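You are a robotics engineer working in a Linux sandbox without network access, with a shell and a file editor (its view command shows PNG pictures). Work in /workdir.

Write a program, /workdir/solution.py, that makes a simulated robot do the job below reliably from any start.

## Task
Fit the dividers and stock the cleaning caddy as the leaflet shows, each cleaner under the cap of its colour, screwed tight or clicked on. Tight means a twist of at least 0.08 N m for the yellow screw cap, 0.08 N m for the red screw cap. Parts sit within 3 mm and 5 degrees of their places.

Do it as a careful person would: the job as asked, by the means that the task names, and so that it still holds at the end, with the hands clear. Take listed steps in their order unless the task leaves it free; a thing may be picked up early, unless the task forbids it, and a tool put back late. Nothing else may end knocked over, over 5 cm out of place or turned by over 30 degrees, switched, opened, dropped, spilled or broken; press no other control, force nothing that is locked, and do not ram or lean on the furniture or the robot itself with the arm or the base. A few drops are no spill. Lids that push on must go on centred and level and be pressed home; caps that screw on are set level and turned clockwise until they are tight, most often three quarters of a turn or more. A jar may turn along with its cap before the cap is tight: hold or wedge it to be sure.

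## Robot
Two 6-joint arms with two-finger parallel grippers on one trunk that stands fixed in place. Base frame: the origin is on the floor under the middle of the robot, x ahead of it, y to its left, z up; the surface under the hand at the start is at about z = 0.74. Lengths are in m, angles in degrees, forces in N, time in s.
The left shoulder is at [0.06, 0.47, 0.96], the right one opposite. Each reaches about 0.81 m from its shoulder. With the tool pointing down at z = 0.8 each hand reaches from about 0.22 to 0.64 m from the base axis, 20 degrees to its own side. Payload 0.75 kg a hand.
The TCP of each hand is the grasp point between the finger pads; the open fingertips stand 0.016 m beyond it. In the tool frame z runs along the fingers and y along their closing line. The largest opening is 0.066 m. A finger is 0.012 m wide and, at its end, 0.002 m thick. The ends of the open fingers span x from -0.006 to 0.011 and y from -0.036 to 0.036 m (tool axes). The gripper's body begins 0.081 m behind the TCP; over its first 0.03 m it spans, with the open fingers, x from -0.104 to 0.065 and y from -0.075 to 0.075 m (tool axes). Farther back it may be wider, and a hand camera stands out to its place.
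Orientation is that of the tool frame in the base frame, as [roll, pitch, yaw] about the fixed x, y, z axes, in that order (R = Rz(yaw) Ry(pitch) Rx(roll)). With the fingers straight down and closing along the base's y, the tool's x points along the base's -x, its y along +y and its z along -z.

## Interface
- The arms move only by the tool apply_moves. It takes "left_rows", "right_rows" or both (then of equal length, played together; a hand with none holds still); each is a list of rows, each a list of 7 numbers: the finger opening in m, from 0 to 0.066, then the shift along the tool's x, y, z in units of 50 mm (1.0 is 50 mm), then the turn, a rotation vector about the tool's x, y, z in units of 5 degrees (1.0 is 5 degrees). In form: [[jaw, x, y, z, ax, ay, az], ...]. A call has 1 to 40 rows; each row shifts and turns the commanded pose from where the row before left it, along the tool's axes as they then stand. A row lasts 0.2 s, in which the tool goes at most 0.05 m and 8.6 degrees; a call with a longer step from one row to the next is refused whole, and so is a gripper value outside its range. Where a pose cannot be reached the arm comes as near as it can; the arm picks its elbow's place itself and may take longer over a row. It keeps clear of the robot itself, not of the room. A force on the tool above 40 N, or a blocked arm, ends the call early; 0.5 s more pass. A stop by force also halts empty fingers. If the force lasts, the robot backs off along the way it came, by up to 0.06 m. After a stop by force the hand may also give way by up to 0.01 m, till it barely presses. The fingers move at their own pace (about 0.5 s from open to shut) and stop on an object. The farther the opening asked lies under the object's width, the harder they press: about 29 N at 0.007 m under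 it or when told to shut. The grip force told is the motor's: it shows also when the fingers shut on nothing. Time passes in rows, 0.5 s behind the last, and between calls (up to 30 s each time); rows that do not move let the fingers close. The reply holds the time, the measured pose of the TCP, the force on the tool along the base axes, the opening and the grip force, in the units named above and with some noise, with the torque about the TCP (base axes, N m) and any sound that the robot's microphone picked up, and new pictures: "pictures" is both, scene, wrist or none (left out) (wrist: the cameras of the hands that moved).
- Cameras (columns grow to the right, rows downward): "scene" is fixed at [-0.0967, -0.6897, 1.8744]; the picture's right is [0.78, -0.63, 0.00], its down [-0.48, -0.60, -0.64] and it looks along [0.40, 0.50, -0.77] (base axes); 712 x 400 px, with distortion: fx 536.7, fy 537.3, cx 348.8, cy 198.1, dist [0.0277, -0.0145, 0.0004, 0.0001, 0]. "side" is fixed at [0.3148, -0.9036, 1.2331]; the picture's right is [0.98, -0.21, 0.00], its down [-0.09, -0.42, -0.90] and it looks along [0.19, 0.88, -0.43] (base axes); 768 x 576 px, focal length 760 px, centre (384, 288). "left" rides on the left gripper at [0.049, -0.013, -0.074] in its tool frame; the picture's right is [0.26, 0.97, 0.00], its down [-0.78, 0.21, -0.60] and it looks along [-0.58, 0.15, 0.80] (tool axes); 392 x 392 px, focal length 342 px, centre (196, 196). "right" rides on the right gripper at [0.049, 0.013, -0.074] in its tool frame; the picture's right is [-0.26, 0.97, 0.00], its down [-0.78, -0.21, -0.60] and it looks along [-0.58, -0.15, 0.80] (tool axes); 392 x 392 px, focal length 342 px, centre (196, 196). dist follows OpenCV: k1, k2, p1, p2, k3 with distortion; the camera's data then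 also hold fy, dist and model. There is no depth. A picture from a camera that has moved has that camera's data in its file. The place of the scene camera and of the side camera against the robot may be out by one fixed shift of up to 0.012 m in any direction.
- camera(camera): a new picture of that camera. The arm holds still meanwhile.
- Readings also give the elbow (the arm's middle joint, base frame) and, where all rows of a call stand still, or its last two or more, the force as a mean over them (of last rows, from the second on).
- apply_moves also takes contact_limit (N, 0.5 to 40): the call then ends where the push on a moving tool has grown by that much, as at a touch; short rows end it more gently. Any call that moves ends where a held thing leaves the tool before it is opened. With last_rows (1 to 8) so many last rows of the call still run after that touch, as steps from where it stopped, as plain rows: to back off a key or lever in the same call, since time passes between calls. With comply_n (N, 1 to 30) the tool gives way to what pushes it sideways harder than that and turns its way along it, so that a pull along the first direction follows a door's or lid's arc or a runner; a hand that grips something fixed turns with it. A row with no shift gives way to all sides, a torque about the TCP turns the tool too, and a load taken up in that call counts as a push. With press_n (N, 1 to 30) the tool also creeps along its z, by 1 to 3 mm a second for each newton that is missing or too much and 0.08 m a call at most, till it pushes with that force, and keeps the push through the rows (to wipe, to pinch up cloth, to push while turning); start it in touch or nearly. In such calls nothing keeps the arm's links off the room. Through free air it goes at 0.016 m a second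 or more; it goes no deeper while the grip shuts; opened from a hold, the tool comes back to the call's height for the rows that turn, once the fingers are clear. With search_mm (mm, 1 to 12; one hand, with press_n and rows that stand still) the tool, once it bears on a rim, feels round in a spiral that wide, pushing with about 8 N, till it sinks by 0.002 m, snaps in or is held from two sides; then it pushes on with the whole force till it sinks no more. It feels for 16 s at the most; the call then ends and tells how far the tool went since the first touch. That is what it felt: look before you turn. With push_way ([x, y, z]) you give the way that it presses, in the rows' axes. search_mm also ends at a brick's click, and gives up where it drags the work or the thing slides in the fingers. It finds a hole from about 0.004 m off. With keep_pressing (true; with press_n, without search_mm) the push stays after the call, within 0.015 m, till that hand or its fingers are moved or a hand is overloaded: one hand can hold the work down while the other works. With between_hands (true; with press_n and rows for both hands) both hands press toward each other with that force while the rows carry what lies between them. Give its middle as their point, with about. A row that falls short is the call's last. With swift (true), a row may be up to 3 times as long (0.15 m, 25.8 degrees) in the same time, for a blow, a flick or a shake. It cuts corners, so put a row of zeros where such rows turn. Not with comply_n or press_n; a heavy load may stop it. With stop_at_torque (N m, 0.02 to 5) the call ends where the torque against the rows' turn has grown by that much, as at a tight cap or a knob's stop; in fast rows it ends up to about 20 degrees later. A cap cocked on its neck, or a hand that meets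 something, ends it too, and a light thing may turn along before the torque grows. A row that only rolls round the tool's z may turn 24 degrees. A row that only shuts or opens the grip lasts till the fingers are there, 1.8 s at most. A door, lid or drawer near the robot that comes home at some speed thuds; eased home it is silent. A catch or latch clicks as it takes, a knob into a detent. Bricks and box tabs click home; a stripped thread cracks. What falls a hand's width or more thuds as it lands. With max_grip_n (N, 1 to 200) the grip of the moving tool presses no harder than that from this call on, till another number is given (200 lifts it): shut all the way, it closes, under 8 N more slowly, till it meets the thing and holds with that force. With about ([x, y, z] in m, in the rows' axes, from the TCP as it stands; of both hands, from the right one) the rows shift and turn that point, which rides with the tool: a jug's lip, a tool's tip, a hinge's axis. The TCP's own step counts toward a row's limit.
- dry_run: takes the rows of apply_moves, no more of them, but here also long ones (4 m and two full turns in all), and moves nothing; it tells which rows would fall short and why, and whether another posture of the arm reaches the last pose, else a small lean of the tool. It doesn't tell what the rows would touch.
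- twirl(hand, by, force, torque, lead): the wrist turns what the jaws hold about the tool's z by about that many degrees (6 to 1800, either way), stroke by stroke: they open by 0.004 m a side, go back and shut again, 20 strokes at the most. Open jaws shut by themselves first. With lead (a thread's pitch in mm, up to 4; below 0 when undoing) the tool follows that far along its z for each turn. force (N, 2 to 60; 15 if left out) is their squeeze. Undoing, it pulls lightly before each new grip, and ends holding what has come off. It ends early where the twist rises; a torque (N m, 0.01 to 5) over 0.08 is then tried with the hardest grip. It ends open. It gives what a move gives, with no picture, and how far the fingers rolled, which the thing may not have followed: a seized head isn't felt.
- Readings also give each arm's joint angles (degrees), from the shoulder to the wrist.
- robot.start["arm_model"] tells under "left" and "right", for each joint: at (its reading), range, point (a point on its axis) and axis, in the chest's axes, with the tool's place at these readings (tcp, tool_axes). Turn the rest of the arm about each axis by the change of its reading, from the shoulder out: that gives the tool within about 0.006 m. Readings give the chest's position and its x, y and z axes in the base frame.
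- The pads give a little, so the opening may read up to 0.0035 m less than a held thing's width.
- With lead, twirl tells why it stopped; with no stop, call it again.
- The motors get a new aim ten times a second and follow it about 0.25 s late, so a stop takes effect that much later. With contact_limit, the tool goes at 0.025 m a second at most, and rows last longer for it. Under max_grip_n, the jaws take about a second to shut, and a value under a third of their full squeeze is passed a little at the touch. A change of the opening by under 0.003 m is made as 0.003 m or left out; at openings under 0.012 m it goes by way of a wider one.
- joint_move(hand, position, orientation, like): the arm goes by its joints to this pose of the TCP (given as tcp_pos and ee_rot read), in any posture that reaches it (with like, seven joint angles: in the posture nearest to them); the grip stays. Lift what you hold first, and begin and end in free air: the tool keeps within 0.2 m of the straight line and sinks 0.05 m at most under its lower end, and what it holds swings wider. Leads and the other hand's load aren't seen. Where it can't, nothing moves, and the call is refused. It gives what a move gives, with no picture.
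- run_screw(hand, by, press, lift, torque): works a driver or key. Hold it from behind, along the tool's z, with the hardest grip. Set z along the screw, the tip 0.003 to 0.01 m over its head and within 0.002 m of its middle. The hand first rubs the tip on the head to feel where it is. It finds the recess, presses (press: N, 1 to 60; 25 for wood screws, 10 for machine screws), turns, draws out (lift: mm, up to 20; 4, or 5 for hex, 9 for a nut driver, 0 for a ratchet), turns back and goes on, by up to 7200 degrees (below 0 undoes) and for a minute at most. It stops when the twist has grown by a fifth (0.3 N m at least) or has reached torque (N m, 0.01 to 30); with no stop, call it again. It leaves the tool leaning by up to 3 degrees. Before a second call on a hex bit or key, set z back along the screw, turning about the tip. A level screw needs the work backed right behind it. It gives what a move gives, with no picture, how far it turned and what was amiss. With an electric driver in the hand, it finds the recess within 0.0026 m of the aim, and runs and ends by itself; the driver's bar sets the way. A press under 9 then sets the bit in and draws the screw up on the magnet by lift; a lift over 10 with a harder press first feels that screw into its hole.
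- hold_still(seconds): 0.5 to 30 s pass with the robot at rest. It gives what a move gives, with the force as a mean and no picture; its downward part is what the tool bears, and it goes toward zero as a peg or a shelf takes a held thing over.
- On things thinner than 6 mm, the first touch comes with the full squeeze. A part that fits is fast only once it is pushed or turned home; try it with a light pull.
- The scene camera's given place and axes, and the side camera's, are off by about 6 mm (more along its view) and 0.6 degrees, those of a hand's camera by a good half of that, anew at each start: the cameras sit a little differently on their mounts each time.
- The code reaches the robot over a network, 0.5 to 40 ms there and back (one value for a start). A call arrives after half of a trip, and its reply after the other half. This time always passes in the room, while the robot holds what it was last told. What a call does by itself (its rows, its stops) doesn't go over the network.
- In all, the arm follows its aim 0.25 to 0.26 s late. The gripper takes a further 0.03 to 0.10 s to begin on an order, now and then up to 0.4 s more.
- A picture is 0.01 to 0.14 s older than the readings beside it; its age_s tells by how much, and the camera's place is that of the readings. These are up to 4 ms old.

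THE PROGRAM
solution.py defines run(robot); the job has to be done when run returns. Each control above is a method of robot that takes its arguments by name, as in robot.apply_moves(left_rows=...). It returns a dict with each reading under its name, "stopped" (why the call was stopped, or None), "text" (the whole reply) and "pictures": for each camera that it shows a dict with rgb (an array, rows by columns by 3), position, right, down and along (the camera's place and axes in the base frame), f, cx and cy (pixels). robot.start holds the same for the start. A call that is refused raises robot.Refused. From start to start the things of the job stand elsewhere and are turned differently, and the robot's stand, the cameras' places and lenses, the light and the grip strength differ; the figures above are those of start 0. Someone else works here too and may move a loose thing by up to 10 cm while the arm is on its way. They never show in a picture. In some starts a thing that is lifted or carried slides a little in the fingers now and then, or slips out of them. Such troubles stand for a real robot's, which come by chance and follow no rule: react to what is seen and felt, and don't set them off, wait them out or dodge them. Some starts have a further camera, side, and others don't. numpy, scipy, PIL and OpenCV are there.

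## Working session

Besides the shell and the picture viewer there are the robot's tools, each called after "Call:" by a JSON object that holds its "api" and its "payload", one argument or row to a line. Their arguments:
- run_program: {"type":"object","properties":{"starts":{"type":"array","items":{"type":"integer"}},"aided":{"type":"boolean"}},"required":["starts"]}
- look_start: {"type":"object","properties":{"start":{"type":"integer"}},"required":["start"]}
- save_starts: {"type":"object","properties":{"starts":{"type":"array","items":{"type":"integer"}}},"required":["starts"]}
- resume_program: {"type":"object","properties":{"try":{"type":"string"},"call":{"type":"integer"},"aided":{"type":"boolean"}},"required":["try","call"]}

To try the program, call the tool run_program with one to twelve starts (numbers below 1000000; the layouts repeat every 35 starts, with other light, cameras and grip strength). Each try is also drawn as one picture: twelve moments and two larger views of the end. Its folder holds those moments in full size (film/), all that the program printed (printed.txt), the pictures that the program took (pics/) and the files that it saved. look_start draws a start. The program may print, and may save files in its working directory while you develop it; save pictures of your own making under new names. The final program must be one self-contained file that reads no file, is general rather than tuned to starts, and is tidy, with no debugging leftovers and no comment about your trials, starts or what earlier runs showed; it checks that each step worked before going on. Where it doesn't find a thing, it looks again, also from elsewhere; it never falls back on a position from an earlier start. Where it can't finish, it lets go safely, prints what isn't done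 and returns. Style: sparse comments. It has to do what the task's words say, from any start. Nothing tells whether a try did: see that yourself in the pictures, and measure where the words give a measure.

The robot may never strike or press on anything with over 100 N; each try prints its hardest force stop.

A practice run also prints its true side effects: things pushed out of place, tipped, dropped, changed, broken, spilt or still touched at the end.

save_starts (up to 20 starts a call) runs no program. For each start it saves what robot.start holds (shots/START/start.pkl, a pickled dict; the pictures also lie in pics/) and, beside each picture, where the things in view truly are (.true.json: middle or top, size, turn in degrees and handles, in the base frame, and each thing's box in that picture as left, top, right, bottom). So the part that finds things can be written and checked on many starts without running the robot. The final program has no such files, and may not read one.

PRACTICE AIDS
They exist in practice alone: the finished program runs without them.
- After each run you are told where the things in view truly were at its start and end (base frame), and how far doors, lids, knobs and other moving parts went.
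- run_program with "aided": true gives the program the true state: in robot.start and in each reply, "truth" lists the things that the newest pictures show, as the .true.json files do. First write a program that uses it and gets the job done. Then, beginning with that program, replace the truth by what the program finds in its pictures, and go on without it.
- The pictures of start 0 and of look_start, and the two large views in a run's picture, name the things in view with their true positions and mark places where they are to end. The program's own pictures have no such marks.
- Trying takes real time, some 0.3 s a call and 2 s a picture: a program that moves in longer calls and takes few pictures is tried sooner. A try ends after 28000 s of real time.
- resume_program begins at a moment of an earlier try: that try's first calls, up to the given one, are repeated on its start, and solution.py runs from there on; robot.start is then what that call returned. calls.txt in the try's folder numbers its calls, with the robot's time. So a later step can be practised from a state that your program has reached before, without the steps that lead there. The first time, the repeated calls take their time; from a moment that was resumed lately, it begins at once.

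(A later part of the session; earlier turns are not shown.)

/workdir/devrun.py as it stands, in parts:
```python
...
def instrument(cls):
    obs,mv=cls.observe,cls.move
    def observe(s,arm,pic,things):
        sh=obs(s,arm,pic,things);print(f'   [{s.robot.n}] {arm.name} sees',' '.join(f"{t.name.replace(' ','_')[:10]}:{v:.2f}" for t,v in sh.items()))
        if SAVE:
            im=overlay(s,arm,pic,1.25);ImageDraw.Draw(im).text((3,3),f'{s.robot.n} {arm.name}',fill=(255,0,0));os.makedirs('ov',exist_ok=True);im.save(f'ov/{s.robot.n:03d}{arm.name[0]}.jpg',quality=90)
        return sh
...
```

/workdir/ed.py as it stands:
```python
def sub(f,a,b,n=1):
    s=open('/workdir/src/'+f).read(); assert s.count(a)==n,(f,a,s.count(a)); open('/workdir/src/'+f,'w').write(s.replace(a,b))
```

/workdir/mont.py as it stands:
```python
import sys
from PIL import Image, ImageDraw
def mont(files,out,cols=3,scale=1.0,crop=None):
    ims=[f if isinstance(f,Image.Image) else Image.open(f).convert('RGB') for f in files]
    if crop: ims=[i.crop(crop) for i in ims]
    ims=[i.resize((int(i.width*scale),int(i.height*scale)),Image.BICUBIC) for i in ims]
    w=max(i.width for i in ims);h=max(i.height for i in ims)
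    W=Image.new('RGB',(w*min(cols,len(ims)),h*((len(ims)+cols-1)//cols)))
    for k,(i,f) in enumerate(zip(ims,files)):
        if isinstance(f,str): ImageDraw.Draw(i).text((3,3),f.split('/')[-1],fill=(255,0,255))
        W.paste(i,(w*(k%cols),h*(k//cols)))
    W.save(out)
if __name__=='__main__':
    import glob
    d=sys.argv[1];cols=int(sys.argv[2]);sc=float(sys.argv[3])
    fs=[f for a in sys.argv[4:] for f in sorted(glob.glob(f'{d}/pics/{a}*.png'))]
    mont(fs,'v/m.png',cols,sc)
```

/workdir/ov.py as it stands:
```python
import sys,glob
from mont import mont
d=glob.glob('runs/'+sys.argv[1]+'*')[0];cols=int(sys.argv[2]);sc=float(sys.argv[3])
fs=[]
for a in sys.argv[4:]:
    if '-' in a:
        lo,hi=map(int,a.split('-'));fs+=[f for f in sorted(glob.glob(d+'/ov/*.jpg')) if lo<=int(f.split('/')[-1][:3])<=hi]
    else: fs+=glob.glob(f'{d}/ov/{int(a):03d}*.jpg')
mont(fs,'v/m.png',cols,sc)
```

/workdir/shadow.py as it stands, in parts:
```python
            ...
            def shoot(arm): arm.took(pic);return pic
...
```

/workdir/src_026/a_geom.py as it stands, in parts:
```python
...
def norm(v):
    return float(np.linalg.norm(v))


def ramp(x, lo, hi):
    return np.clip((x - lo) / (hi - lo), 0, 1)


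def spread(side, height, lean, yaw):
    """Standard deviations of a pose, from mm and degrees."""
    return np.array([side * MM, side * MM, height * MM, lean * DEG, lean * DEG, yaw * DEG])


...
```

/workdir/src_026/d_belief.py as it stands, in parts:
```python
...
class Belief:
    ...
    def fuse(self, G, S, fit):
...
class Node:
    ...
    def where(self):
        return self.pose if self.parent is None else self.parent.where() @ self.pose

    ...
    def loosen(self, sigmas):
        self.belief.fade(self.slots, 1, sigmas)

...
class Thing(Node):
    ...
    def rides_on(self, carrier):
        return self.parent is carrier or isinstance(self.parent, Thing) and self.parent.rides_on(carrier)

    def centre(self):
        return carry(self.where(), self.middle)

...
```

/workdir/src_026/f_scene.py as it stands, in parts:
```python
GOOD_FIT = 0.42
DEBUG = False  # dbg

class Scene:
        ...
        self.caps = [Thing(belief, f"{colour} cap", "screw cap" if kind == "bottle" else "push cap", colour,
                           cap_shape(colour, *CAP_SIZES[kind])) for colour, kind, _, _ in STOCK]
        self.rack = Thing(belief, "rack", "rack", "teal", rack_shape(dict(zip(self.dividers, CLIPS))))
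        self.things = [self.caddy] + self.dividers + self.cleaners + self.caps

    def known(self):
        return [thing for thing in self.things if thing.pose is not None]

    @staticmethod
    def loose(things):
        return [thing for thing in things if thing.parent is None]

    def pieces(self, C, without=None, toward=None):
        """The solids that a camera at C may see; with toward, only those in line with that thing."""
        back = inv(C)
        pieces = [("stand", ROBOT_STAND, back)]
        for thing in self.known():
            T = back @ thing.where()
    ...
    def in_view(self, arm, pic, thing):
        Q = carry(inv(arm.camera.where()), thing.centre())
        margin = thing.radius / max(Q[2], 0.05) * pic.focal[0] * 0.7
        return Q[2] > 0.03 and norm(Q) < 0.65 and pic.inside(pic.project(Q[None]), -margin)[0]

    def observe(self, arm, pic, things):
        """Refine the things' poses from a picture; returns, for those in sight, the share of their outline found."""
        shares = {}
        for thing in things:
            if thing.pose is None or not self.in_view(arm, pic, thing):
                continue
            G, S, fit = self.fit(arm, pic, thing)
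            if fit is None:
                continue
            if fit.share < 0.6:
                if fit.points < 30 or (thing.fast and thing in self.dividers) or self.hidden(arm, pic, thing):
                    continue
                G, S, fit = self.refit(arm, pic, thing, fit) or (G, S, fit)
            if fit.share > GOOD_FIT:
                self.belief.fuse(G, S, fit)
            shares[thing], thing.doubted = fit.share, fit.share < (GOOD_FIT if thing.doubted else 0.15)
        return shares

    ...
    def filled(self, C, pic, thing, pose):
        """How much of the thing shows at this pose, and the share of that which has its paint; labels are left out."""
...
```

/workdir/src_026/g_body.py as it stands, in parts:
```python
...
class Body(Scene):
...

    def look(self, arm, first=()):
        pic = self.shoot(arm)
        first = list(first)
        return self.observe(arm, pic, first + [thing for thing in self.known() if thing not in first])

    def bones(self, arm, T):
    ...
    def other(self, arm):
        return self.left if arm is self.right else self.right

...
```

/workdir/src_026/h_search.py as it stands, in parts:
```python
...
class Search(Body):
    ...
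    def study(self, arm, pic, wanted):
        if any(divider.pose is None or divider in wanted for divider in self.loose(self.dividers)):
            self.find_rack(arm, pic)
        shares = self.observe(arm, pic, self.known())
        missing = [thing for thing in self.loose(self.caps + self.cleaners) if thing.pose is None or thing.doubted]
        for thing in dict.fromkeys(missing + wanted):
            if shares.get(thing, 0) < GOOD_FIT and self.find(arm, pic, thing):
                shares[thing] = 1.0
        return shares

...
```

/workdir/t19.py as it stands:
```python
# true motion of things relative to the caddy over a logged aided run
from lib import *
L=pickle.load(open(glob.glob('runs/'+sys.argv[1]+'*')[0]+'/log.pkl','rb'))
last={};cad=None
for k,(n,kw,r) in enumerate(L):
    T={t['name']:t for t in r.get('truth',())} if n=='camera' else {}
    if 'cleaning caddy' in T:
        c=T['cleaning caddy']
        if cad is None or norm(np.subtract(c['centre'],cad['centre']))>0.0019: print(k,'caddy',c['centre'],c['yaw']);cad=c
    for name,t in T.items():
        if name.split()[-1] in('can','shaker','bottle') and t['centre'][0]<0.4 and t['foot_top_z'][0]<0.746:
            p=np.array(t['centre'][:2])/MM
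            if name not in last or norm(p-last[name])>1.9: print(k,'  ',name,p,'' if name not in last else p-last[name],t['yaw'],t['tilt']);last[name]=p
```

```bash
cd /workdir && sed -n 168,330p v/shadow_026.txt | cut -c1-250
```

```text
468 l blcan:0.91 blcap:0.71 yebot:0.92 orcan:0.89 pucap:0.98 
469 r cacad:0.50 blcan:0.88 blcap:1.00 yebot:0.75 orcan:0.84 grsha:0.94 pusha:0.87 rebot:0.44 yecap:1.00 grcap:1.00 
472 l blcan:0.96 blcap:0.69 yebot:0.84 orcan:1.00 pucap:0.98 
473 r cacad:0.48 blcan:0.86 blcap:0.97 yebot:0.85 orcan:0.85 grsha:0.93 pusha:0.89 rebot:0.43 yecap:1.00 grcap:1.00 
475 l blcan:0.79 blcap:0.72 sh1:0.94 yebot:0.74 pucap:1.00 
476 r cacad:0.47 blcan:0.73 blcap:0.81 yebot:0.85 orcan:0.82 grsha:0.96 pusha:0.92 rebot:0.44 yecap:1.00 grcap:1.00 
481 l blcap:0.85 yebot:0.89 orcan:0.90 pucap:0.98 
482 r cacad:0.49 blcan:0.73 blcap:1.00 yebot:0.80 orcan:0.81 grsha:0.93 pusha:0.87 rebot:0.44 yecap:1.00 grcap:0.96 
490 l cacad:1.00 blcap:0.91 lodiv:1.00 sh1:0.71 sh2:1.00 yebot:1.00 orcan:0.64 pucap:1.00 
491 r cacad:0.50 blcan:0.64 blcap:0.88 yebot:0.85 orcan:0.81 grsha:0.95 pusha:0.88 rebot:0.56 yecap:1.00 grcap:0.96 
494 l orcap:0.97 grcap:0.97 recap:1.00 
501 l cacad:1.00 orcan:0.95 orcap:0.89 sh1:0.93 blcap:0.89 
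502 r cacad:0.92 orcan:0.90 orcap:0.97 pusha:0.94 rebot:0.96 blcap:0.94 
504 l cacad:1.00 orcan:0.93 orcap:0.91 lodiv:1.00 sh1:0.91 blcap:0.75 
505 r cacad:0.95 orcan:0.86 orcap:0.97 pusha:0.94 rebot:0.92 blcap:0.93 
507 l cacad:1.00 orcap:0.87 lodiv:0.87 sh1:0.68 blcan:0.69 rebot:0.82 
508 r cacad:0.94 orcan:1.00 orcap:1.00 pusha:0.94 rebot:0.96 
513 l cacad:0.98 orcan:1.00 orcap:0.87 sh1:0.76 blcap:0.84 
514 r cacad:0.94 orcan:1.00 orcap:1.00 pusha:0.94 rebot:0.96 
521 l cacad:0.96 orcap:0.85 lodiv:1.00 sh1:0.76 rebot:0.97 blcap:0.94 
522 r cacad:0.94 orcan:1.00 orcap:0.97 pusha:0.94 rebot:0.96 blcap:0.88 
525 l grcap:0.90 recap:1.00 
532 l cacad:0.66 grcap:0.85 yebot:0.79 yecap:0.92 blcap:0.97 
   refit green shaker 0.38 -> 0.82 [  0.61  -2.19  -4.78   0.29  -0.31  -0.01]
533 r cacad:0.60 grsha:0.82 grcap:1.00 pusha:0.76 blcap:0.94 recap:1.00 ERR green shaker* [-4.5, 0.1, 0.6]; green cap* [4.1, 0.4, -2.1]
   refit blue can 0.43 -> 0.73 [ -3.02  -0.92  -0.72  -0.01   0.03   0.01]
535 l cacad:0.61 grcap:0.95 sh2:0.65 yebot:1.00 blcan:0.73 pusha:0.96 yecap:1.00 blcap:0.66 ERR blue can [-2.6, -1.3, -1.8]; green shaker* [-4.4, 0.0, 0.6]; green cap* [4.3, -0.2, -2.1]
536 r cacad:0.69 grsha:0.83 grcap:0.97 pusha:0.77 yecap:1.00 blcap:0.86 recap:1.00 ERR blue can [-2.8, -1.1, -0.4]; green shaker* [-5.3, 0.0, 1.0]; green cap* [5.3, -0.1, -2.6]
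538 l cacad:0.57 grcap:0.71 yebot:0.96 blcan:0.68 pusha:0.88 yecap:1.00 ERR blue can [-2.9, -1.4, -0.4]; green shaker* [-5.3, 0.0, 1.1]; blue cap [1.0, 2.0, 0.1]; green cap* [7.0, -0.7, -0.5]
539 r cacad:0.73 grsha:0.60 pusha:0.75 yecap:1.00 recap:1.00 ERR blue can [-2.8, -1.4, -0.3]; green shaker* [-6.8, 0.4, 1.3]; blue cap [1.0, 2.0, 0.1]; green cap* [8.5, -1.1, 1.2]
550 r cacad:0.58 blcan:1.00 orcan:0.73 grsha:0.97 pusha:0.88 rebot:0.89 yecap:1.00 blcap:1.00 orcap:1.00 pucap:0.96 recap:1.00 ERR blue can [-2.5, -1.6, 0.2]; blue cap [2.0, 1.5, 0.1]
552 r cacad:0.58 yebot:0.94 grsha:0.97 pusha:0.88 rebot:0.77 yecap:1.00 blcap:1.00 recap:1.00 ERR blue can [-2.5, -1.6, 0.2]; blue cap [2.0, 1.5, 0.2]
   refit green cap 0.55 -> 0.99 [ -0.52  -0.47   0.33 -11.83   0.57  -3.42]
555 l cacad:0.71 grcap:0.99 sh2:0.61 yebot:0.93 blcan:0.61 yecap:1.00 blcap:0.63 ERR blue can [-2.6, -1.6, 0.1]; blue cap [2.3, 1.7, 0.1]
556 r cacad:0.51 grsha:0.96 grcap:0.85 pusha:0.80 orcap:1.00 recap:1.00 ERR blue can [-2.6, -1.6, 0.1]; blue cap [2.3, 1.7, 0.1]
   refit blue can 0.05 -> 0.59 [  3.63   3.23   1.45   0.01   0.07   0.01]
560 l cacad:0.82 grcap:0.97 yebot:0.92 blcan:0.59 pusha:0.77 ERR blue cap [2.3, 1.6, 0.2]
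561 r cacad:0.54 grsha:0.96 grcap:1.00 pusha:0.79 orcap:1.00 recap:1.00 ERR blue cap [2.3, 1.6, 0.2]
565 l cacad:0.79 grcap:0.99 blcan:0.50 pusha:0.89 ERR blue cap [2.3, 1.6, 0.2]
566 r cacad:0.49 grsha:0.96 grcap:0.83 pusha:0.79 orcap:1.00 recap:1.00 ERR blue cap [2.3, 1.6, 0.2]
568 l cacad:0.77 grcap:0.93 lodiv:0.88 yebot:0.80 blcan:0.54 pusha:0.80 ERR blue cap [2.3, 1.5, 0.2]
569 r cacad:0.50 grsha:0.88 pusha:0.74 orcap:1.00 recap:1.00 ERR blue cap [2.3, 1.5, 0.2]
   refit blue cap 0.00 -> 0.82 [ -2.40  -3.68  -0.62  -0.64   0.15   2.64]
574 l cacad:0.89 grcap:0.96 lodiv:0.60 sh1:0.71 sh2:0.66 yebot:0.74 blcan:0.35 pusha:0.76 yecap:0.97 blcap:0.82 pucap:0.91 
575 r cacad:0.50 grsha:0.88 grcap:0.96 pusha:0.82 yecap:0.94 orcap:1.00 recap:1.00 
582 l cacad:0.91 grcap:0.89 lodiv:0.63 sh2:0.81 yebot:0.92 blcan:0.00 orcan:1.00 pusha:0.80 rebot:0.62 blcap:0.97 orcap:0.52 
583 r cacad:0.48 grsha:0.89 grcap:1.00 pusha:0.77 blcap:0.93 orcap:1.00 recap:1.00 
   refit green cap 0.06 -> 0.84 [ -1.10  -6.37  -4.03  -0.13  -0.83   0.79]
586 l grsha:0.62 cacad:0.92 yebot:0.83 blcan:0.61 orcan:0.92 pusha:0.64 rebot:0.69 yecap:0.93 blcap:0.91 orcap:0.95 grcap:0.84 
595 l cacad:0.89 grsha:0.33 lodiv:0.62 blcan:0.74 orcan:0.80 pusha:0.62 yecap:0.93 blcap:0.95 grcap:0.84 
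596 r  
   refit blue can 0.47 -> 0.85 [  1.80   3.96   2.21   0.06  -0.48   0.56]
604 l cacad:0.91 sh2:0.79 yebot:0.89 blcan:0.85 orcan:0.88 pusha:0.78 rebot:0.60 yecap:1.00 blcap:0.82 orcap:0.52 grcap:0.93 ERR blue can [2.4, -0.3, -1.0]
605 r  ERR blue can [2.4, -0.3, -1.0]
607 l pucap:0.77 ERR blue can [2.4, -0.3, -1.0]
614 l cacad:0.59 pucap:0.81 orcan:1.00 blcap:0.91 orcap:0.82 grcap:0.84 
615 r cacad:0.75 pusha:0.77 pucap:0.94 rebot:0.50 yecap:1.00 blcap:0.93 orcap:1.00 grcap:0.97 
617 l cacad:0.66 pucap:0.85 sh1:0.62 orcan:1.00 blcap:0.79 orcap:1.00 grcap:0.78 
618 r cacad:0.71 pusha:0.75 pucap:0.85 grsha:0.60 rebot:0.59 yecap:1.00 blcap:0.94 orcap:0.91 grcap:1.00 
620 l cacad:0.61 pucap:0.91 sh1:0.65 orcan:1.00 orcap:1.00 
621 r cacad:0.68 pucap:0.94 grsha:0.90 yecap:1.00 blcap:0.88 orcap:1.00 grcap:0.97 
626 l cacad:0.75 pucap:0.93 sh1:0.66 blcan:0.34 orcan:0.83 rebot:0.48 blcap:0.79 orcap:0.86 grcap:1.00 ERR blue can [2.0, -1.1, -0.9]
627 r cacad:0.75 pucap:0.88 grsha:0.80 rebot:0.52 yecap:1.00 blcap:0.95 orcap:0.96 grcap:0.97 ERR blue can [2.0, -1.0, -0.8]
   refit blue can 0.48 -> 0.67 [  2.51   3.05   2.16   0.08   0.53  -0.35]
   refit blue cap 0.46 -> 0.63 [ -2.67  -3.55  -2.96  -0.80  -0.04  -2.05]
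636 l cacad:0.98 pucap:0.90 sh1:0.64 sh2:0.80 blcan:0.67 orcan:0.50 rebot:0.71 blcap:0.63 orcap:0.79 
637 r cacad:0.77 pucap:0.83 grsha:0.80 rebot:0.56 yecap:1.00 blcap:1.00 orcap:1.00 grcap:0.97 
640 l pusha:0.71 cacad:0.69 sh1:0.68 sh2:0.65 blcan:0.32 orcan:0.79 rebot:0.53 blcap:0.91 orcap:0.75 grcap:0.97 pucap:0.99 
   refit purple cap 0.08 -> 0.84 [ -3.52  -5.68  -2.28  -4.41   0.08  -0.73]
649 l cacad:0.70 pusha:0.53 sh2:0.97 orcan:1.00 orcap:1.00 grcap:0.68 pucap:0.84 
650 r  
   refit orange can 0.50 -> 0.75 [ -1.86   6.27   4.62   0.06   0.27  -0.59]
   refit purple cap 0.14 -> 0.91 [ -2.40  -3.98  -2.07  -0.10  -0.02   0.04]
658 l cacad:0.74 pusha:0.70 sh2:0.91 orcan:0.75 rebot:0.61 blcap:1.00 orcap:0.87 grcap:1.00 pucap:0.91 ERR orange can [1.8, -1.9, -1.9]
659 r  ERR orange can [1.8, -1.9, -1.9]
661 l recap:0.89 ERR orange can [1.8, -1.9, -1.9]
668 l cacad:0.92 rebot:0.84 recap:0.91 yebot:0.67 yecap:1.00 blcap:1.00 pucap:1.00 ERR orange can [1.8, -1.9, -1.9]
669 r cacad:0.52 rebot:0.78 recap:1.00 orcap:1.00 grcap:1.00 pucap:1.00 
671 l cacad:0.66 rebot:0.78 recap:0.97 yebot:0.75 blcan:1.00 blcap:1.00 pucap:0.96 
672 r cacad:0.52 rebot:0.78 recap:1.00 orcan:1.00 blcap:1.00 orcap:1.00 grcap:1.00 pucap:1.00 
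674 l cacad:0.74 rebot:0.79 recap:1.00 yebot:0.70 blcan:1.00 blcap:1.00 pucap:0.97 
675 r cacad:0.55 rebot:0.89 recap:1.00 orcan:1.00 blcap:1.00 orcap:1.00 grcap:1.00 pucap:1.00 
708 l cacad:0.76 rebot:0.92 recap:0.91 sh2:0.69 yebot:0.72 blcan:1.00 orcan:0.67 yecap:1.00 blcap:1.00 orcap:1.00 grcap:1.00 pucap:0.97 
709 r cacad:0.53 rebot:0.79 recap:1.00 orcan:1.00 blcap:1.00 orcap:1.00 grcap:1.00 pucap:1.00 
712 l rebot:0.76 cacad:0.81 orcan:0.33 orcap:1.00 pucap:0.97 recap:0.71 
720 l cacad:0.77 rebot:0.75 lodiv:0.62 sh1:0.86 orcap:1.00 pucap:0.96 recap:0.62 ERR red cap [3.2, -2.0, -0.1]
721 r cacad:0.93 rebot:1.00 orcan:1.00 orcap:1.00 ERR red cap [2.6, -1.8, -0.1]
727 l cacad:0.84 rebot:0.76 orcan:0.86 orcap:0.97 pucap:0.97 recap:0.87 
728 r cacad:0.93 rebot:1.00 orcan:1.00 orcap:1.00 
730 l cacad:0.62 yecap:1.00 blcap:0.90 orcap:1.00 grcap:0.98 pucap:0.92 yebot:0.79 orcan:0.83 rebot:0.71 ERR red bottle [2.1, -1.7, -0.6]
732 l cacad:0.80 yecap:1.00 blcap:0.95 orcap:0.75 grcap:0.97 pucap:0.94 recap:1.00 yebot:0.69 blcan:0.62 rebot:0.94 
735 r cacad:0.55 yecap:1.00 blcap:1.00 orcap:0.86 grcap:0.97 pucap:0.91 yebot:0.75 blcan:0.88 rebot:0.89 
737 r cacad:0.47 yecap:0.95 blcap:1.00 orcap:0.95 grcap:1.00 pucap:0.95 yebot:0.95 orcan:0.70 rebot:0.76 
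740 l cacad:0.95 lodiv:1.00 sh2:1.00 yebot:0.88 blcap:0.91 orcap:0.63 
747 l cacad:1.00 blcan:0.30 lodiv:0.61 sh2:1.00 yebot:0.76 blcap:0.79 orcap:0.40 pucap:0.94 
748 r cacad:0.98 orcan:1.00 blcap:0.93 orcap:1.00 
750 l cacad:1.00 blcan:0.80 yebot:0.89 blcap:0.81 orcap:0.48 pucap:0.85 
751 r cacad:0.97 orcan:1.00 orcap:1.00 
760 l cacad:0.69 lodiv:0.89 yebot:0.94 blcap:0.99 orcap:0.98 pucap:1.00 
761 r cacad:0.99 orcan:1.00 blcap:1.00 orcap:0.97 
763 l cacad:0.90 lodiv:0.98 sh1:0.60 yebot:0.97 yecap:1.00 blcap:0.85 orcap:0.62 pucap:1.00 
770 l cacad:1.00 blcan:0.64 lodiv:1.00 sh2:1.00 blcap:0.82 orcap:0.42 pucap:0.93 
771 r cacad:0.98 orcan:1.00 blcap:0.94 orcap:1.00 
   refit blue cap 0.06 -> 0.94 [  4.11  -4.83  -4.23  -0.03   0.04  -0.88]
780 l cacad:0.82 blcan:0.90 lodiv:0.98 sh2:0.80 yebot:0.95 blcap:0.94 orcap:0.98 
781 r cacad:0.97 orcan:1.00 blcap:0.96 orcap:1.00 
783 l cacad:1.00 lodiv:0.97 sh2:0.68 yebot:1.00 blcap:0.91 orcap:0.65 pucap:1.00 
790 l cacad:1.00 blcan:0.62 lodiv:0.97 sh2:1.00 yebot:0.74 blcap:0.84 orcap:0.44 pucap:0.88 
791 r cacad:0.96 orcan:1.00 blcap:1.00 orcap:1.00 
793 l cacad:0.94 blcan:0.60 lodiv:1.00 sh2:1.00 yebot:0.78 blcap:0.85 orcap:0.43 pucap:0.89 
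794 r cacad:0.99 orcan:1.00 blcap:1.00 orcap:1.00 
   refit blue cap 0.08 -> 0.87 [  3.62  -4.10  -3.59  -0.00  -0.80   0.16]
801 l cacad:0.96 blcan:0.74 lodiv:0.98 sh2:1.00 yebot:0.92 blcap:0.87 orcap:0.98 
802 r cacad:0.98 orcan:1.00 blcap:1.00 orcap:1.00 
804 l cacad:0.61 yecap:0.94 blcap:0.90 orcap:1.00 grcap:1.00 pucap:0.95 lodiv:0.60 yebot:0.82 blcan:0.67 orcan:0.95 
806 l cacad:0.79 yecap:1.00 blcap:1.00 orcap:0.40 grcap:1.00 pucap:0.88 recap:1.00 yebot:0.68 blcan:0.91 rebot:0.94 
809 r cacad:0.61 yecap:0.95 blcap:1.00 orcap:0.89 grcap:0.97 pucap:0.94 yebot:0.78 blcan:0.89 pusha:0.62 rebot:0.98 
811 r cacad:0.51 yecap:0.95 blcap:1.00 orcap:0.98 grcap:1.00 pucap:0.97 yebot:1.00 orcan:0.80 rebot:0.78 
814 l cacad:0.86 lodiv:0.90 sh2:0.74 yebot:1.00 blcap:0.92 orcap:0.65 pucap:1.00 
821 l cacad:1.00 blcan:0.49 lodiv:0.98 sh2:0.98 yebot:0.78 blcap:0.82 orcap:0.43 pucap:0.92 
822 r cacad:1.00 orcan:1.00 orcap:1.00 ERR blue can* [-1.3, -1.8, -0.2]
825 l blcan:0.56 lodiv:0.91 sh2:0.98 yebot:0.67 blcap:0.83 orcap:0.55 pucap:0.88 
826 r cacad:0.98 orcan:1.00 blcap:1.00 orcap:1.00 
832 l cacad:0.95 blcan:0.62 lodiv:0.96 sh2:0.97 yebot:0.85 blcap:0.90 orcap:1.00 
833 r cacad:0.97 orcan:1.00 blcap:1.00 orcap:1.00 
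835 l cacad:0.62 yecap:0.94 blcap:0.92 orcap:1.00 grcap:0.98 pucap:0.97 lodiv:0.60 yebot:0.86 orcan:1.00 
837 l cacad:0.79 yecap:1.00 blcap:0.98 orcap:0.41 grcap:0.95 pucap:0.94 recap:1.00 yebot:0.71 blcan:0.71 grsha:0.67 rebot:0.90 
840 r cacad:0.59 yecap:0.95 blcap:1.00 orcap:0.85 grcap:0.97 pucap:0.91 yebot:0.80 blcan:0.75 rebot:0.98 
842 r cacad:0.47 yecap:0.95 blcap:1.00 orcap:0.95 grcap:1.00 pucap:0.95 yebot:1.00 orcan:0.70 rebot:0.78 
```

```bash
cd /workdir && python3 ov.py 026 4 0.95 234 235 242 243 532 533 535 539 && python3 - <<'E'
from PIL import Image
print(Image.open('/workdir/v/m.png').size)
E
```

```text
(1860, 930)
```

View /workdir/v/m.png

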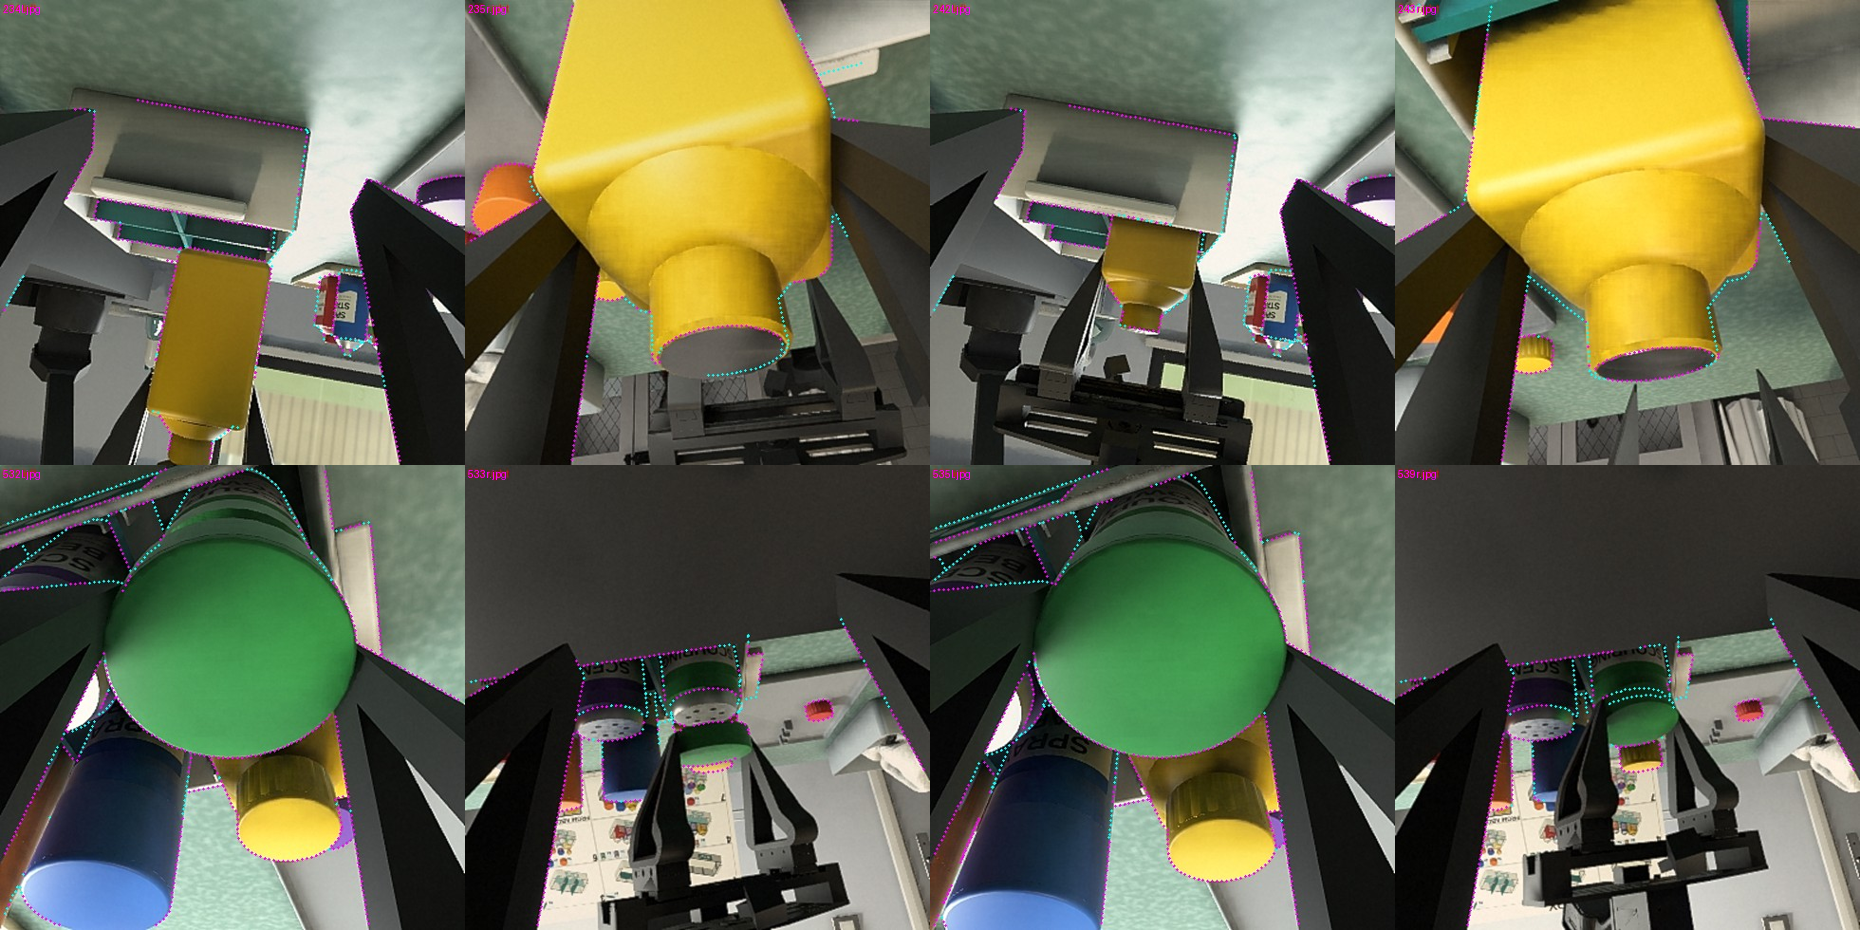

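```bash
cd /workdir && python3 - <<'E'
from ed import sub
s=open('src/f_scene.py').read()
a=s.index('    def observe(');b=s.index('    @staticmethod\n    def on_level')
new='''    def observe(self, arm, pic, things, focus):
        """Refine the things' poses from a picture, the plainest first; returns the share found of each outline."""
        shares, eye = {}, arm.camera.where()[:3, 3]
        queue = [thing for thing in things if thing.pose is not None and self.in_view(arm, pic, thing)]
        queue.sort(key=lambda thing: (PLAINNESS[thing.kind], norm(thing.centre() - eye)))
        for last in (False, True):
            waiting, queue = queue, []
            for thing in waiting:
                G, S, fit = self.fit(arm, pic, thing)
                if fit is None:
                    continue
                if fit.share < CLEAR_FIT:
                    if not last:
                        queue.append(thing)
                        continue
                    vouched = any(other.rides_on(thing) and share >= CLEAR_FIT for other, share in shares.items())
                    if fit.points < 30 or (thing.fast and thing in self.dividers) or self.hidden(arm, pic, thing):
                        continue
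                    if thing in focus and not vouched:
                        G, S, fit = self.refit(arm, pic, thing, fit) or (G, S, fit)
                if fit.share > GOOD_FIT:
                    self.belief.fuse(G, S, fit._replace(information=fit.information * ramp(fit.share, 0.35, 0.8)))
                shares[thing], thing.doubted = fit.share, fit.share < (GOOD_FIT if thing.doubted else 0.15)
        return shares

    def hidden(self, arm, pic, thing):
        return (thing is not self.caddy and not thing.rides_on(arm)
                and self.filled(arm.camera.where(), pic, thing, thing.where())[0] < 0.25)

    def refit(self, arm, pic, thing, poor):
        """A clearly better fit on the idea that the thing has been pushed, or has slid in the fingers."""
        saved, moved = self.belief.P.copy(), thing.parent if thing.fast else thing
        moved.loosen(spread(6, 6, 5, 5) if moved.parent in self.arms else spread(3, 3, 4, 0) if moved.parent in self.cleaners
                     else spread(6, 1, 3 if moved.kind == "divider" else 0.5, 4))
        G, S, fit = self.fit(arm, pic, thing)
        if fit and fit.share > max(CLEAR_FIT, poor.share + 0.25) and fit.points > 0.6 * poor.points:
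            print('   refit',thing.name,'%.2f -> %.2f'%(poor.share,fit.share),fit.step/U)  # dbg
            return G, S, fit
        self.belief.P = saved

'''
s=s[:a]+new+s[b:]
s=s.replace('GOOD_FIT = 0.42\n','GOOD_FIT, CLEAR_FIT = 0.42, 0.6\nPLAINNESS = {"screw cap": 0, "push cap": 0, "bottle": 1, "divider": 2, "can": 3, "shaker": 3, "caddy": 4}\n')
open('src/f_scene.py','w').write(s)
sub('g_body.py','''    def look(self, arm, first=()):
        pic = self.shoot(arm)
        first = list(first)
        return self.observe(arm, pic, first + [thing for thing in self.known() if thing not in first])
''','''    def look(self, arm, focus):
        return self.observe(arm, self.shoot(arm), self.known(), focus)
''')
sub('h_search.py','self.observe(arm, pic, self.known())','self.observe(arm, pic, self.known(), self.things)')
E
sed -i 's/def observe(s,arm,pic,things):/def observe(s,arm,pic,things,focus):/; s/sh=obs(s,arm,pic,things);/sh=obs(s,arm,pic,things,focus);/' devrun.py
export OMP_NUM_THREADS=1; python3 shadow.py 026 && grep -n -A1 "refit" v/shadow_026.txt | grep -v '^--' | cut -c1-200
```

```text
held div         n   26  median 1.3  p90 2.7  max 3.2  >2.5: 4
held cleaner     n   31  median 2.3  p90 10.5  max 11.6  >2.5: 13
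held cap         n   22  median 0.8  p90 2.3  max 8.5  >2.5: 2
resting cleaner  n  903  median 1.3  p90 10.5  max 11.5  >2.5: 143
resting cap      n  513  median 0.3  p90 0.4  max 4.1  >2.5: 2
refits 15 46s
1:   refit blue can 0.09 -> 0.85 [ -6.05  20.77  12.27  -0.52   0.10   0.44]
2:   refit blue can 0.52 -> 0.86 [ -9.99   5.82   3.81  -0.34  -0.38   1.22]
3-15 r cacad:1.00 
9:   refit short divider 2 0.38 -> 0.83 [  1.49   5.68   4.20  -9.96   2.70  -2.48]
10-43 l orcap:0.00 pucap:1.00 sh2:0.83 lodiv:0.90 
18:   refit long divider 0.53 -> 1.00 [  1.60  -1.99  -1.85   4.77   1.49   1.29]
19-64 l cacad:0.96 lodiv:1.00 ERR long divider* [-0.1, -3.0, 9.7]
61:   refit short divider 1 0.51 -> 1.00 [  4.49  -1.56  -0.76   3.16   3.94   1.59]
62-168 l lodiv:0.80 cacad:0.71 sh1:1.00 
63:   refit short divider 2 0.51 -> 0.92 [  8.83  -1.16   0.09  -1.84   8.84   6.09]
64-170 l grcap:0.86 yecap:1.00 recap:0.00 sh2:0.92 
65:   refit purple cap 0.04 -> 0.63 [  9.81  29.47  16.85  -0.10   0.05  -0.13]
66-180 l yecap:1.00 sh2:0.91 grcap:1.00 pucap:0.63 recap:1.00 
67:   refit blue cap 0.06 -> 0.97 [ 13.54  28.41  15.18   0.05   0.31  -0.71]
68-182 l pucap:0.85 recap:1.00 sh1:0.76 cacad:0.93 orcap:1.00 blcap:0.97 
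81:   refit short divider 2 0.39 -> 0.96 [ -5.19  -1.24  -2.68  -2.12  -1.93  -0.68]
82-211 r sh1:0.78 cacad:0.88 sh2:0.96 ERR short divider 2* [3.1, -4.0, 1.1]
91:   refit yellow bottle 0.17 -> 0.66 [ -2.06  -2.07  -5.01   4.95  -2.35  -0.37]
92-243 r yecap:0.95 yebot:0.66 ERR yellow bottle* [-3.2, -5.3, 1.3]
114:   refit caddy 0.34 -> 0.96 [-10.46  -2.74   2.40   0.37   0.07   0.84]
115-304 r pucap:1.00 blcap:0.98 grcap:1.00 orcan:0.74 cacad:0.96 ERR yellow bottle [-0.9, -11.1, -0.2]; blue can [0.2, -11.5, -0.6]
126:   refit green shaker 0.55 -> 0.83 [  0.05  -2.68  -4.60  -0.03  -2.03   1.90]
127-333 r pucap:0.77 orcap:1.00 blcap:1.00 grcap:1.00 recap:1.00 yebot:0.06 grsha:0.83 cacad:0.53 ERR yellow bottle [-0.7, -10.9, -0.8]; blue can [0.2, -11.1, -0.5]; green shaker* [-3.7, -1.7, 0.9]
148:   refit yellow bottle 0.09 -> 0.88 [ 11.38  -1.60  -2.77   0.20   0.41   0.26]
149-394 r yecap:0.91 orcap:1.00 blcap:0.68 grcap:1.00 recap:0.93 lodiv:0.68 grsha:0.83 pusha:0.90 yebot:0.88 blcan:0.27 cacad:0.46 ERR blue can [1.3, -10.8, -0.4]; green shaker [-1.8, -2.4, 0.5]; red 
162:   refit blue can 0.23 -> 0.90 [ 10.16  -2.05  -3.93   0.25  -0.36   0.48]
163-468 l blcap:0.73 pucap:1.00 yebot:0.89 orcan:0.86 cacad:0.69 blcan:0.90 
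189:   refit green cap 0.35 -> 0.99 [  0.06   2.09  -1.27 -12.50  -0.61  -2.98]
190-538 l yecap:1.00 yebot:0.92 sh2:0.62 pusha:0.71 blcan:0.62 grcap:0.99 cacad:0.53 
```

```bash
cd /workdir && sed -n 84,130p v/shadow_026.txt | cut -c1-220; python3 t19.py 026 | head -40
```

```text
225 l pucap:1.00 sh2:0.88 lodiv:0.89 sh1:0.96 cacad:0.69 ERR short divider 2* [2.6, 0.2, -0.3]
227 r blcap:1.00 pucap:0.83 yebot:0.99 rebot:0.94 grsha:0.91 orcan:0.89 pusha:0.93 cacad:1.00 blcan:0.16 
234 l yebot:0.88 sh1:1.00 cacad:0.31 ERR yellow bottle* [-4.5, -1.0, -1.1]
235 r orcap:0.96 yebot:0.68 ERR yellow bottle* [-4.0, 0.9, -1.1]
239 l yebot:0.86 sh2:0.81 sh1:0.94 cacad:0.32 ERR yellow bottle* [-3.6, 0.4, -1.1]
240 r orcap:1.00 yebot:0.69 ERR yellow bottle* [-3.8, 0.9, -1.1]
242 l yebot:0.77 sh1:0.73 cacad:0.29 ERR yellow bottle* [-3.1, -4.9, -0.0]
   refit yellow bottle 0.17 -> 0.66 [ -2.06  -2.07  -5.01   4.95  -2.35  -0.37]
243 r yecap:0.95 yebot:0.66 ERR yellow bottle* [-3.2, -5.3, 1.3]
246 l yebot:0.64 sh1:0.75 cacad:0.30 ERR yellow bottle* [-3.6, -9.4, -0.5]
247 r yecap:0.88 yebot:0.53 ERR yellow bottle* [-4.1, -9.3, -0.1]
250 l yebot:0.64 sh1:0.75 cacad:0.29 ERR yellow bottle* [-3.2, -11.1, -1.4]
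251 r yecap:0.89 yebot:0.55 ERR yellow bottle* [-3.5, -11.0, -1.2]
260 l yebot:0.74 sh1:0.76 cacad:0.04 ERR yellow bottle* [-3.8, -8.3, -0.8]
261 r orcap:1.00 yecap:1.00 yebot:0.94 ERR yellow bottle* [-3.0, -11.1, -0.8]
263 r rebot:0.84 blcan:0.72 orcan:1.00 pusha:0.86 ERR yellow bottle [-3.0, -11.1, -0.8]
270 l orcap:0.93 yebot:0.88 blcan:0.93 lodiv:0.61 cacad:0.26 ERR yellow bottle [-2.5, -10.8, -0.5]; blue can* [-0.9, -11.1, 0.9]
271 r orcap:1.00 blcap:1.00 grcap:1.00 recap:1.00 blcan:0.75 cacad:0.60 ERR yellow bottle [-2.6, -10.8, -0.6]; blue can* [-0.1, -10.5, 0.6]
273 l yebot:0.86 blcan:0.89 cacad:0.24 ERR yellow bottle [-2.5, -10.8, -0.5]; blue can* [-0.5, -10.8, 0.8]
274 r orcap:1.00 blcap:1.00 grcap:0.97 recap:1.00 blcan:0.75 cacad:0.65 yebot:0.17 ERR yellow bottle [-2.5, -10.9, -0.5]; blue can* [-0.0, -10.6, 1.0]
276 l yebot:0.85 lodiv:0.62 blcan:0.96 cacad:0.27 ERR yellow bottle [-2.4, -10.9, -0.4]; blue can* [0.0, -10.6, 0.6]
277 r pucap:0.98 orcap:1.00 blcap:1.00 grcap:0.98 blcan:0.68 ERR yellow bottle [-2.4, -10.9, -0.4]; blue can* [-0.0, -10.1, 0.7]
281 l yebot:0.84 lodiv:0.62 blcan:0.96 cacad:0.25 ERR yellow bottle [-2.3, -10.9, -0.3]; blue can* [0.3, -10.7, -0.4]
282 r pucap:0.98 orcap:1.00 blcap:1.00 grcap:0.98 blcan:0.64 ERR yellow bottle [-2.3, -10.9, -0.3]; blue can* [0.1, -10.3, -0.3]
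288 l blcap:1.00 yebot:0.84 lodiv:0.63 blcan:0.95 cacad:0.21 ERR yellow bottle [-2.3, -11.0, -0.3]; blue can* [1.2, -10.5, -0.6]
289 r pucap:0.98 orcap:1.00 blcap:1.00 grcap:0.97 recap:1.00 blcan:0.72 cacad:0.98 yebot:0.48 ERR yellow bottle [-1.6, -10.6, -0.5]; blue can* [-0.1, -10.8, -0.2]
291 r orcan:0.75 grsha:0.90 pusha:0.79 ERR yellow bottle [-1.6, -10.6, -0.5]; blue can [-0.1, -10.8, -0.2]
300 l yebot:0.86 blcan:0.88 orcan:1.00 cacad:0.57 ERR yellow bottle [-1.7, -10.5, -0.4]; blue can [-0.1, -10.7, -0.2]; orange can* [0.2, -13.4, -2.1]
301 r blcap:0.90 grcap:1.00 orcan:0.68 blcan:0.71 ERR yellow bottle [-1.7, -10.6, -0.3]; blue can [-0.1, -10.8, -0.2]; orange can* [1.2, -11.4, -1.9]
303 l yebot:0.91 blcan:1.00 orcan:1.00 cacad:0.53 ERR yellow bottle [-1.8, -10.6, -0.3]; blue can [-0.1, -10.8, -0.2]; orange can* [0.8, -10.5, -2.5]
   refit caddy 0.34 -> 0.96 [-10.46  -2.74   2.40   0.37   0.07   0.84]
304 r pucap:1.00 blcap:0.98 grcap:1.00 orcan:0.74 cacad:0.96 ERR yellow bottle [-0.9, -11.1, -0.2]; blue can [0.2, -11.5, -0.6]
310 l orcan:1.00 blcan:0.53 cacad:0.10 ERR yellow bottle [-0.8, -11.0, -0.6]; blue can [0.0, -11.2, -0.4]; orange can* [-1.8, -1.8, -0.5]
311 r pucap:0.96 blcap:1.00 grcap:0.97 orcan:0.82 cacad:0.89 blcan:0.14 ERR yellow bottle [-0.7, -10.9, -0.9]; blue can [0.2, -11.1, -0.5]
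313 r grsha:0.79 ERR yellow bottle [-0.7, -10.9, -0.9]; blue can [0.2, -11.1, -0.5]
320 l orcap:1.00 lodiv:0.74 grsha:0.96 orcan:0.92 cacad:0.86 blcan:0.32 ERR yellow bottle [-0.7, -10.9, -0.9]; blue can [0.2, -11.1, -0.5]; green shaker* [-5.0, -1.7, 3.9]
321 r orcap:1.00 blcap:1.00 grcap:0.87 recap:1.00 grsha:0.71 cacad:0.60 ERR yellow bottle [-0.6, -10.9, -0.9]; blue can [0.2, -11.1, -0.6]; green shaker* [-2.2, -1.0, 2.4]
323 l orcap:1.00 lodiv:0.97 grsha:0.96 orcan:0.92 cacad:0.84 blcan:0.42 ERR yellow bottle [-0.6, -10.9, -0.9]; blue can [0.2, -11.1, -0.5]; green shaker* [-2.1, -1.7, 2.2]
324 r orcap:1.00 blcap:0.97 grcap:1.00 recap:1.00 sh2:0.67 grsha:0.63 cacad:0.81 ERR yellow bottle [-0.7, -10.9, -0.8]; blue can [0.2, -11.1, -0.6]; green shaker* [-1.8, -1.7, 1.7]
326 l grcap:0.88 lodiv:0.88 grsha:0.96 orcan:0.92 cacad:0.86 blcan:0.21 ERR yellow bottle [-0.7, -10.9, -0.8]; blue can [0.2, -11.1, -0.6]
327 r orcap:1.00 grcap:0.97 recap:0.94 sh2:0.71 grsha:0.74 yebot:0.03 cacad:0.08 ERR yellow bottle [-0.7, -10.9, -0.8]; blue can [0.2, -11.1, -0.5]
332 l orcap:1.00 grcap:0.89 lodiv:0.89 grsha:1.00 orcan:0.93 cacad:0.80 yebot:0.03 blcan:0.32 ERR yellow bottle [-0.7, -10.9, -0.8]; blue can [0.2, -11.1, -0.5]
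   refit green shaker 0.55 -> 0.83 [  0.05  -2.68  -4.60  -0.03  -2.03   1.90]
333 r pucap:0.77 orcap:1.00 blcap:1.00 grcap:1.00 recap:1.00 yebot:0.06 grsha:0.83 cacad:0.53 ERR yellow bottle [-0.7, -10.9, -0.8]; blue can [0.2, -11.1, -0.5]; green shaker* [-3.7, -1.7, 0.9]
335 r pusha:0.87 ERR yellow bottle [-0.7, -10.9, -0.7]; blue can [0.2, -11.1, -0.5]; green shaker [-3.7, -1.7, 1.0]
343 l pucap:0.80 pusha:1.00 grsha:0.93 orcan:0.91 cacad:0.94 yebot:0.24 blcan:0.25 ERR yellow bottle [-0.8, -10.9, -0.7]; blue can [0.2, -11.0, -0.5]; green shaker [-2.8, -2.2, 0.2]
344 r orcap:0.92 blcap:1.00 grcap:1.00 recap:1.00 yecap:1.00 sh1:1.00 lodiv:0.68 pusha:0.86 orcan:0.71 blcan:0.08 grsha:0.58 cacad:0.22 ERR yellow bottle [-0.9, -10.8, -0.7]; blue can [0.2, -11.0, -0.5]; green shaker [-3
2 caddy [0.504, -0.113, 0.771] 165.0
23 caddy [0.294, 0.027, 0.797] -90.0
25 caddy [0.296, 0.025, 0.772] -90.0
30 caddy [0.297, 0.028, 0.771] -90.0
86 caddy [0.297, 0.03, 0.771] -90.0
122 caddy [0.298, 0.025, 0.771] -89.0
147 caddy [0.297, 0.027, 0.771] -89.0
205 caddy [0.298, 0.025, 0.771] -89.0
242 caddy [0.298, 0.019, 0.771] -89.0
246 caddy [0.298, 0.015, 0.771] -89.0
246    yellow bottle [331.00  78.00]  -88.0 0
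260    yellow bottle [333.00  81.00] [  2.00   3.00] -88.0 0
276    blue can [331.00  12.00]  -93.0 0
281    blue can [331.00  14.00] [  0.00   2.00] -92.0 0
288    blue can [333.00  15.00] [  2.00   1.00] -93.0 0
310    orange can [333.00 -54.00]  -92.0 0
332    green shaker [262.00  83.00]  -91.0 0
356    purple shaker [265.00  15.00]  -91.0 0
382    red bottle [265.00 -54.00]  -85.0 0
435    yellow bottle [332.00  83.00] [ -1.00   2.00] -103.0 0
507    orange can [333.00 -56.00] [  0.00  -2.00] -92.0 1
539    green shaker [262.00  81.00] [  0.00  -2.00] -91.0 0
604    green shaker [263.00  84.00] [  1.00   3.00] -91.0 0
626 caddy [0.299, 0.013, 0.771] -90.0
636    purple shaker [263.00  16.00] [ -2.00   1.00] -91.0 0
658    purple shaker [264.00  14.00] [  1.00  -2.00] -91.0 0
720    red bottle [264.00 -56.00] [ -1.00  -2.00] -91.0 4
760    blue can [326.00  22.00] [ -7.00   7.00] -101.0 0
780    blue can [330.00  20.00] [  4.00  -2.00] -100.0 0
801    blue can [331.00  16.00] [  1.00  -4.00] -100.0 0
```

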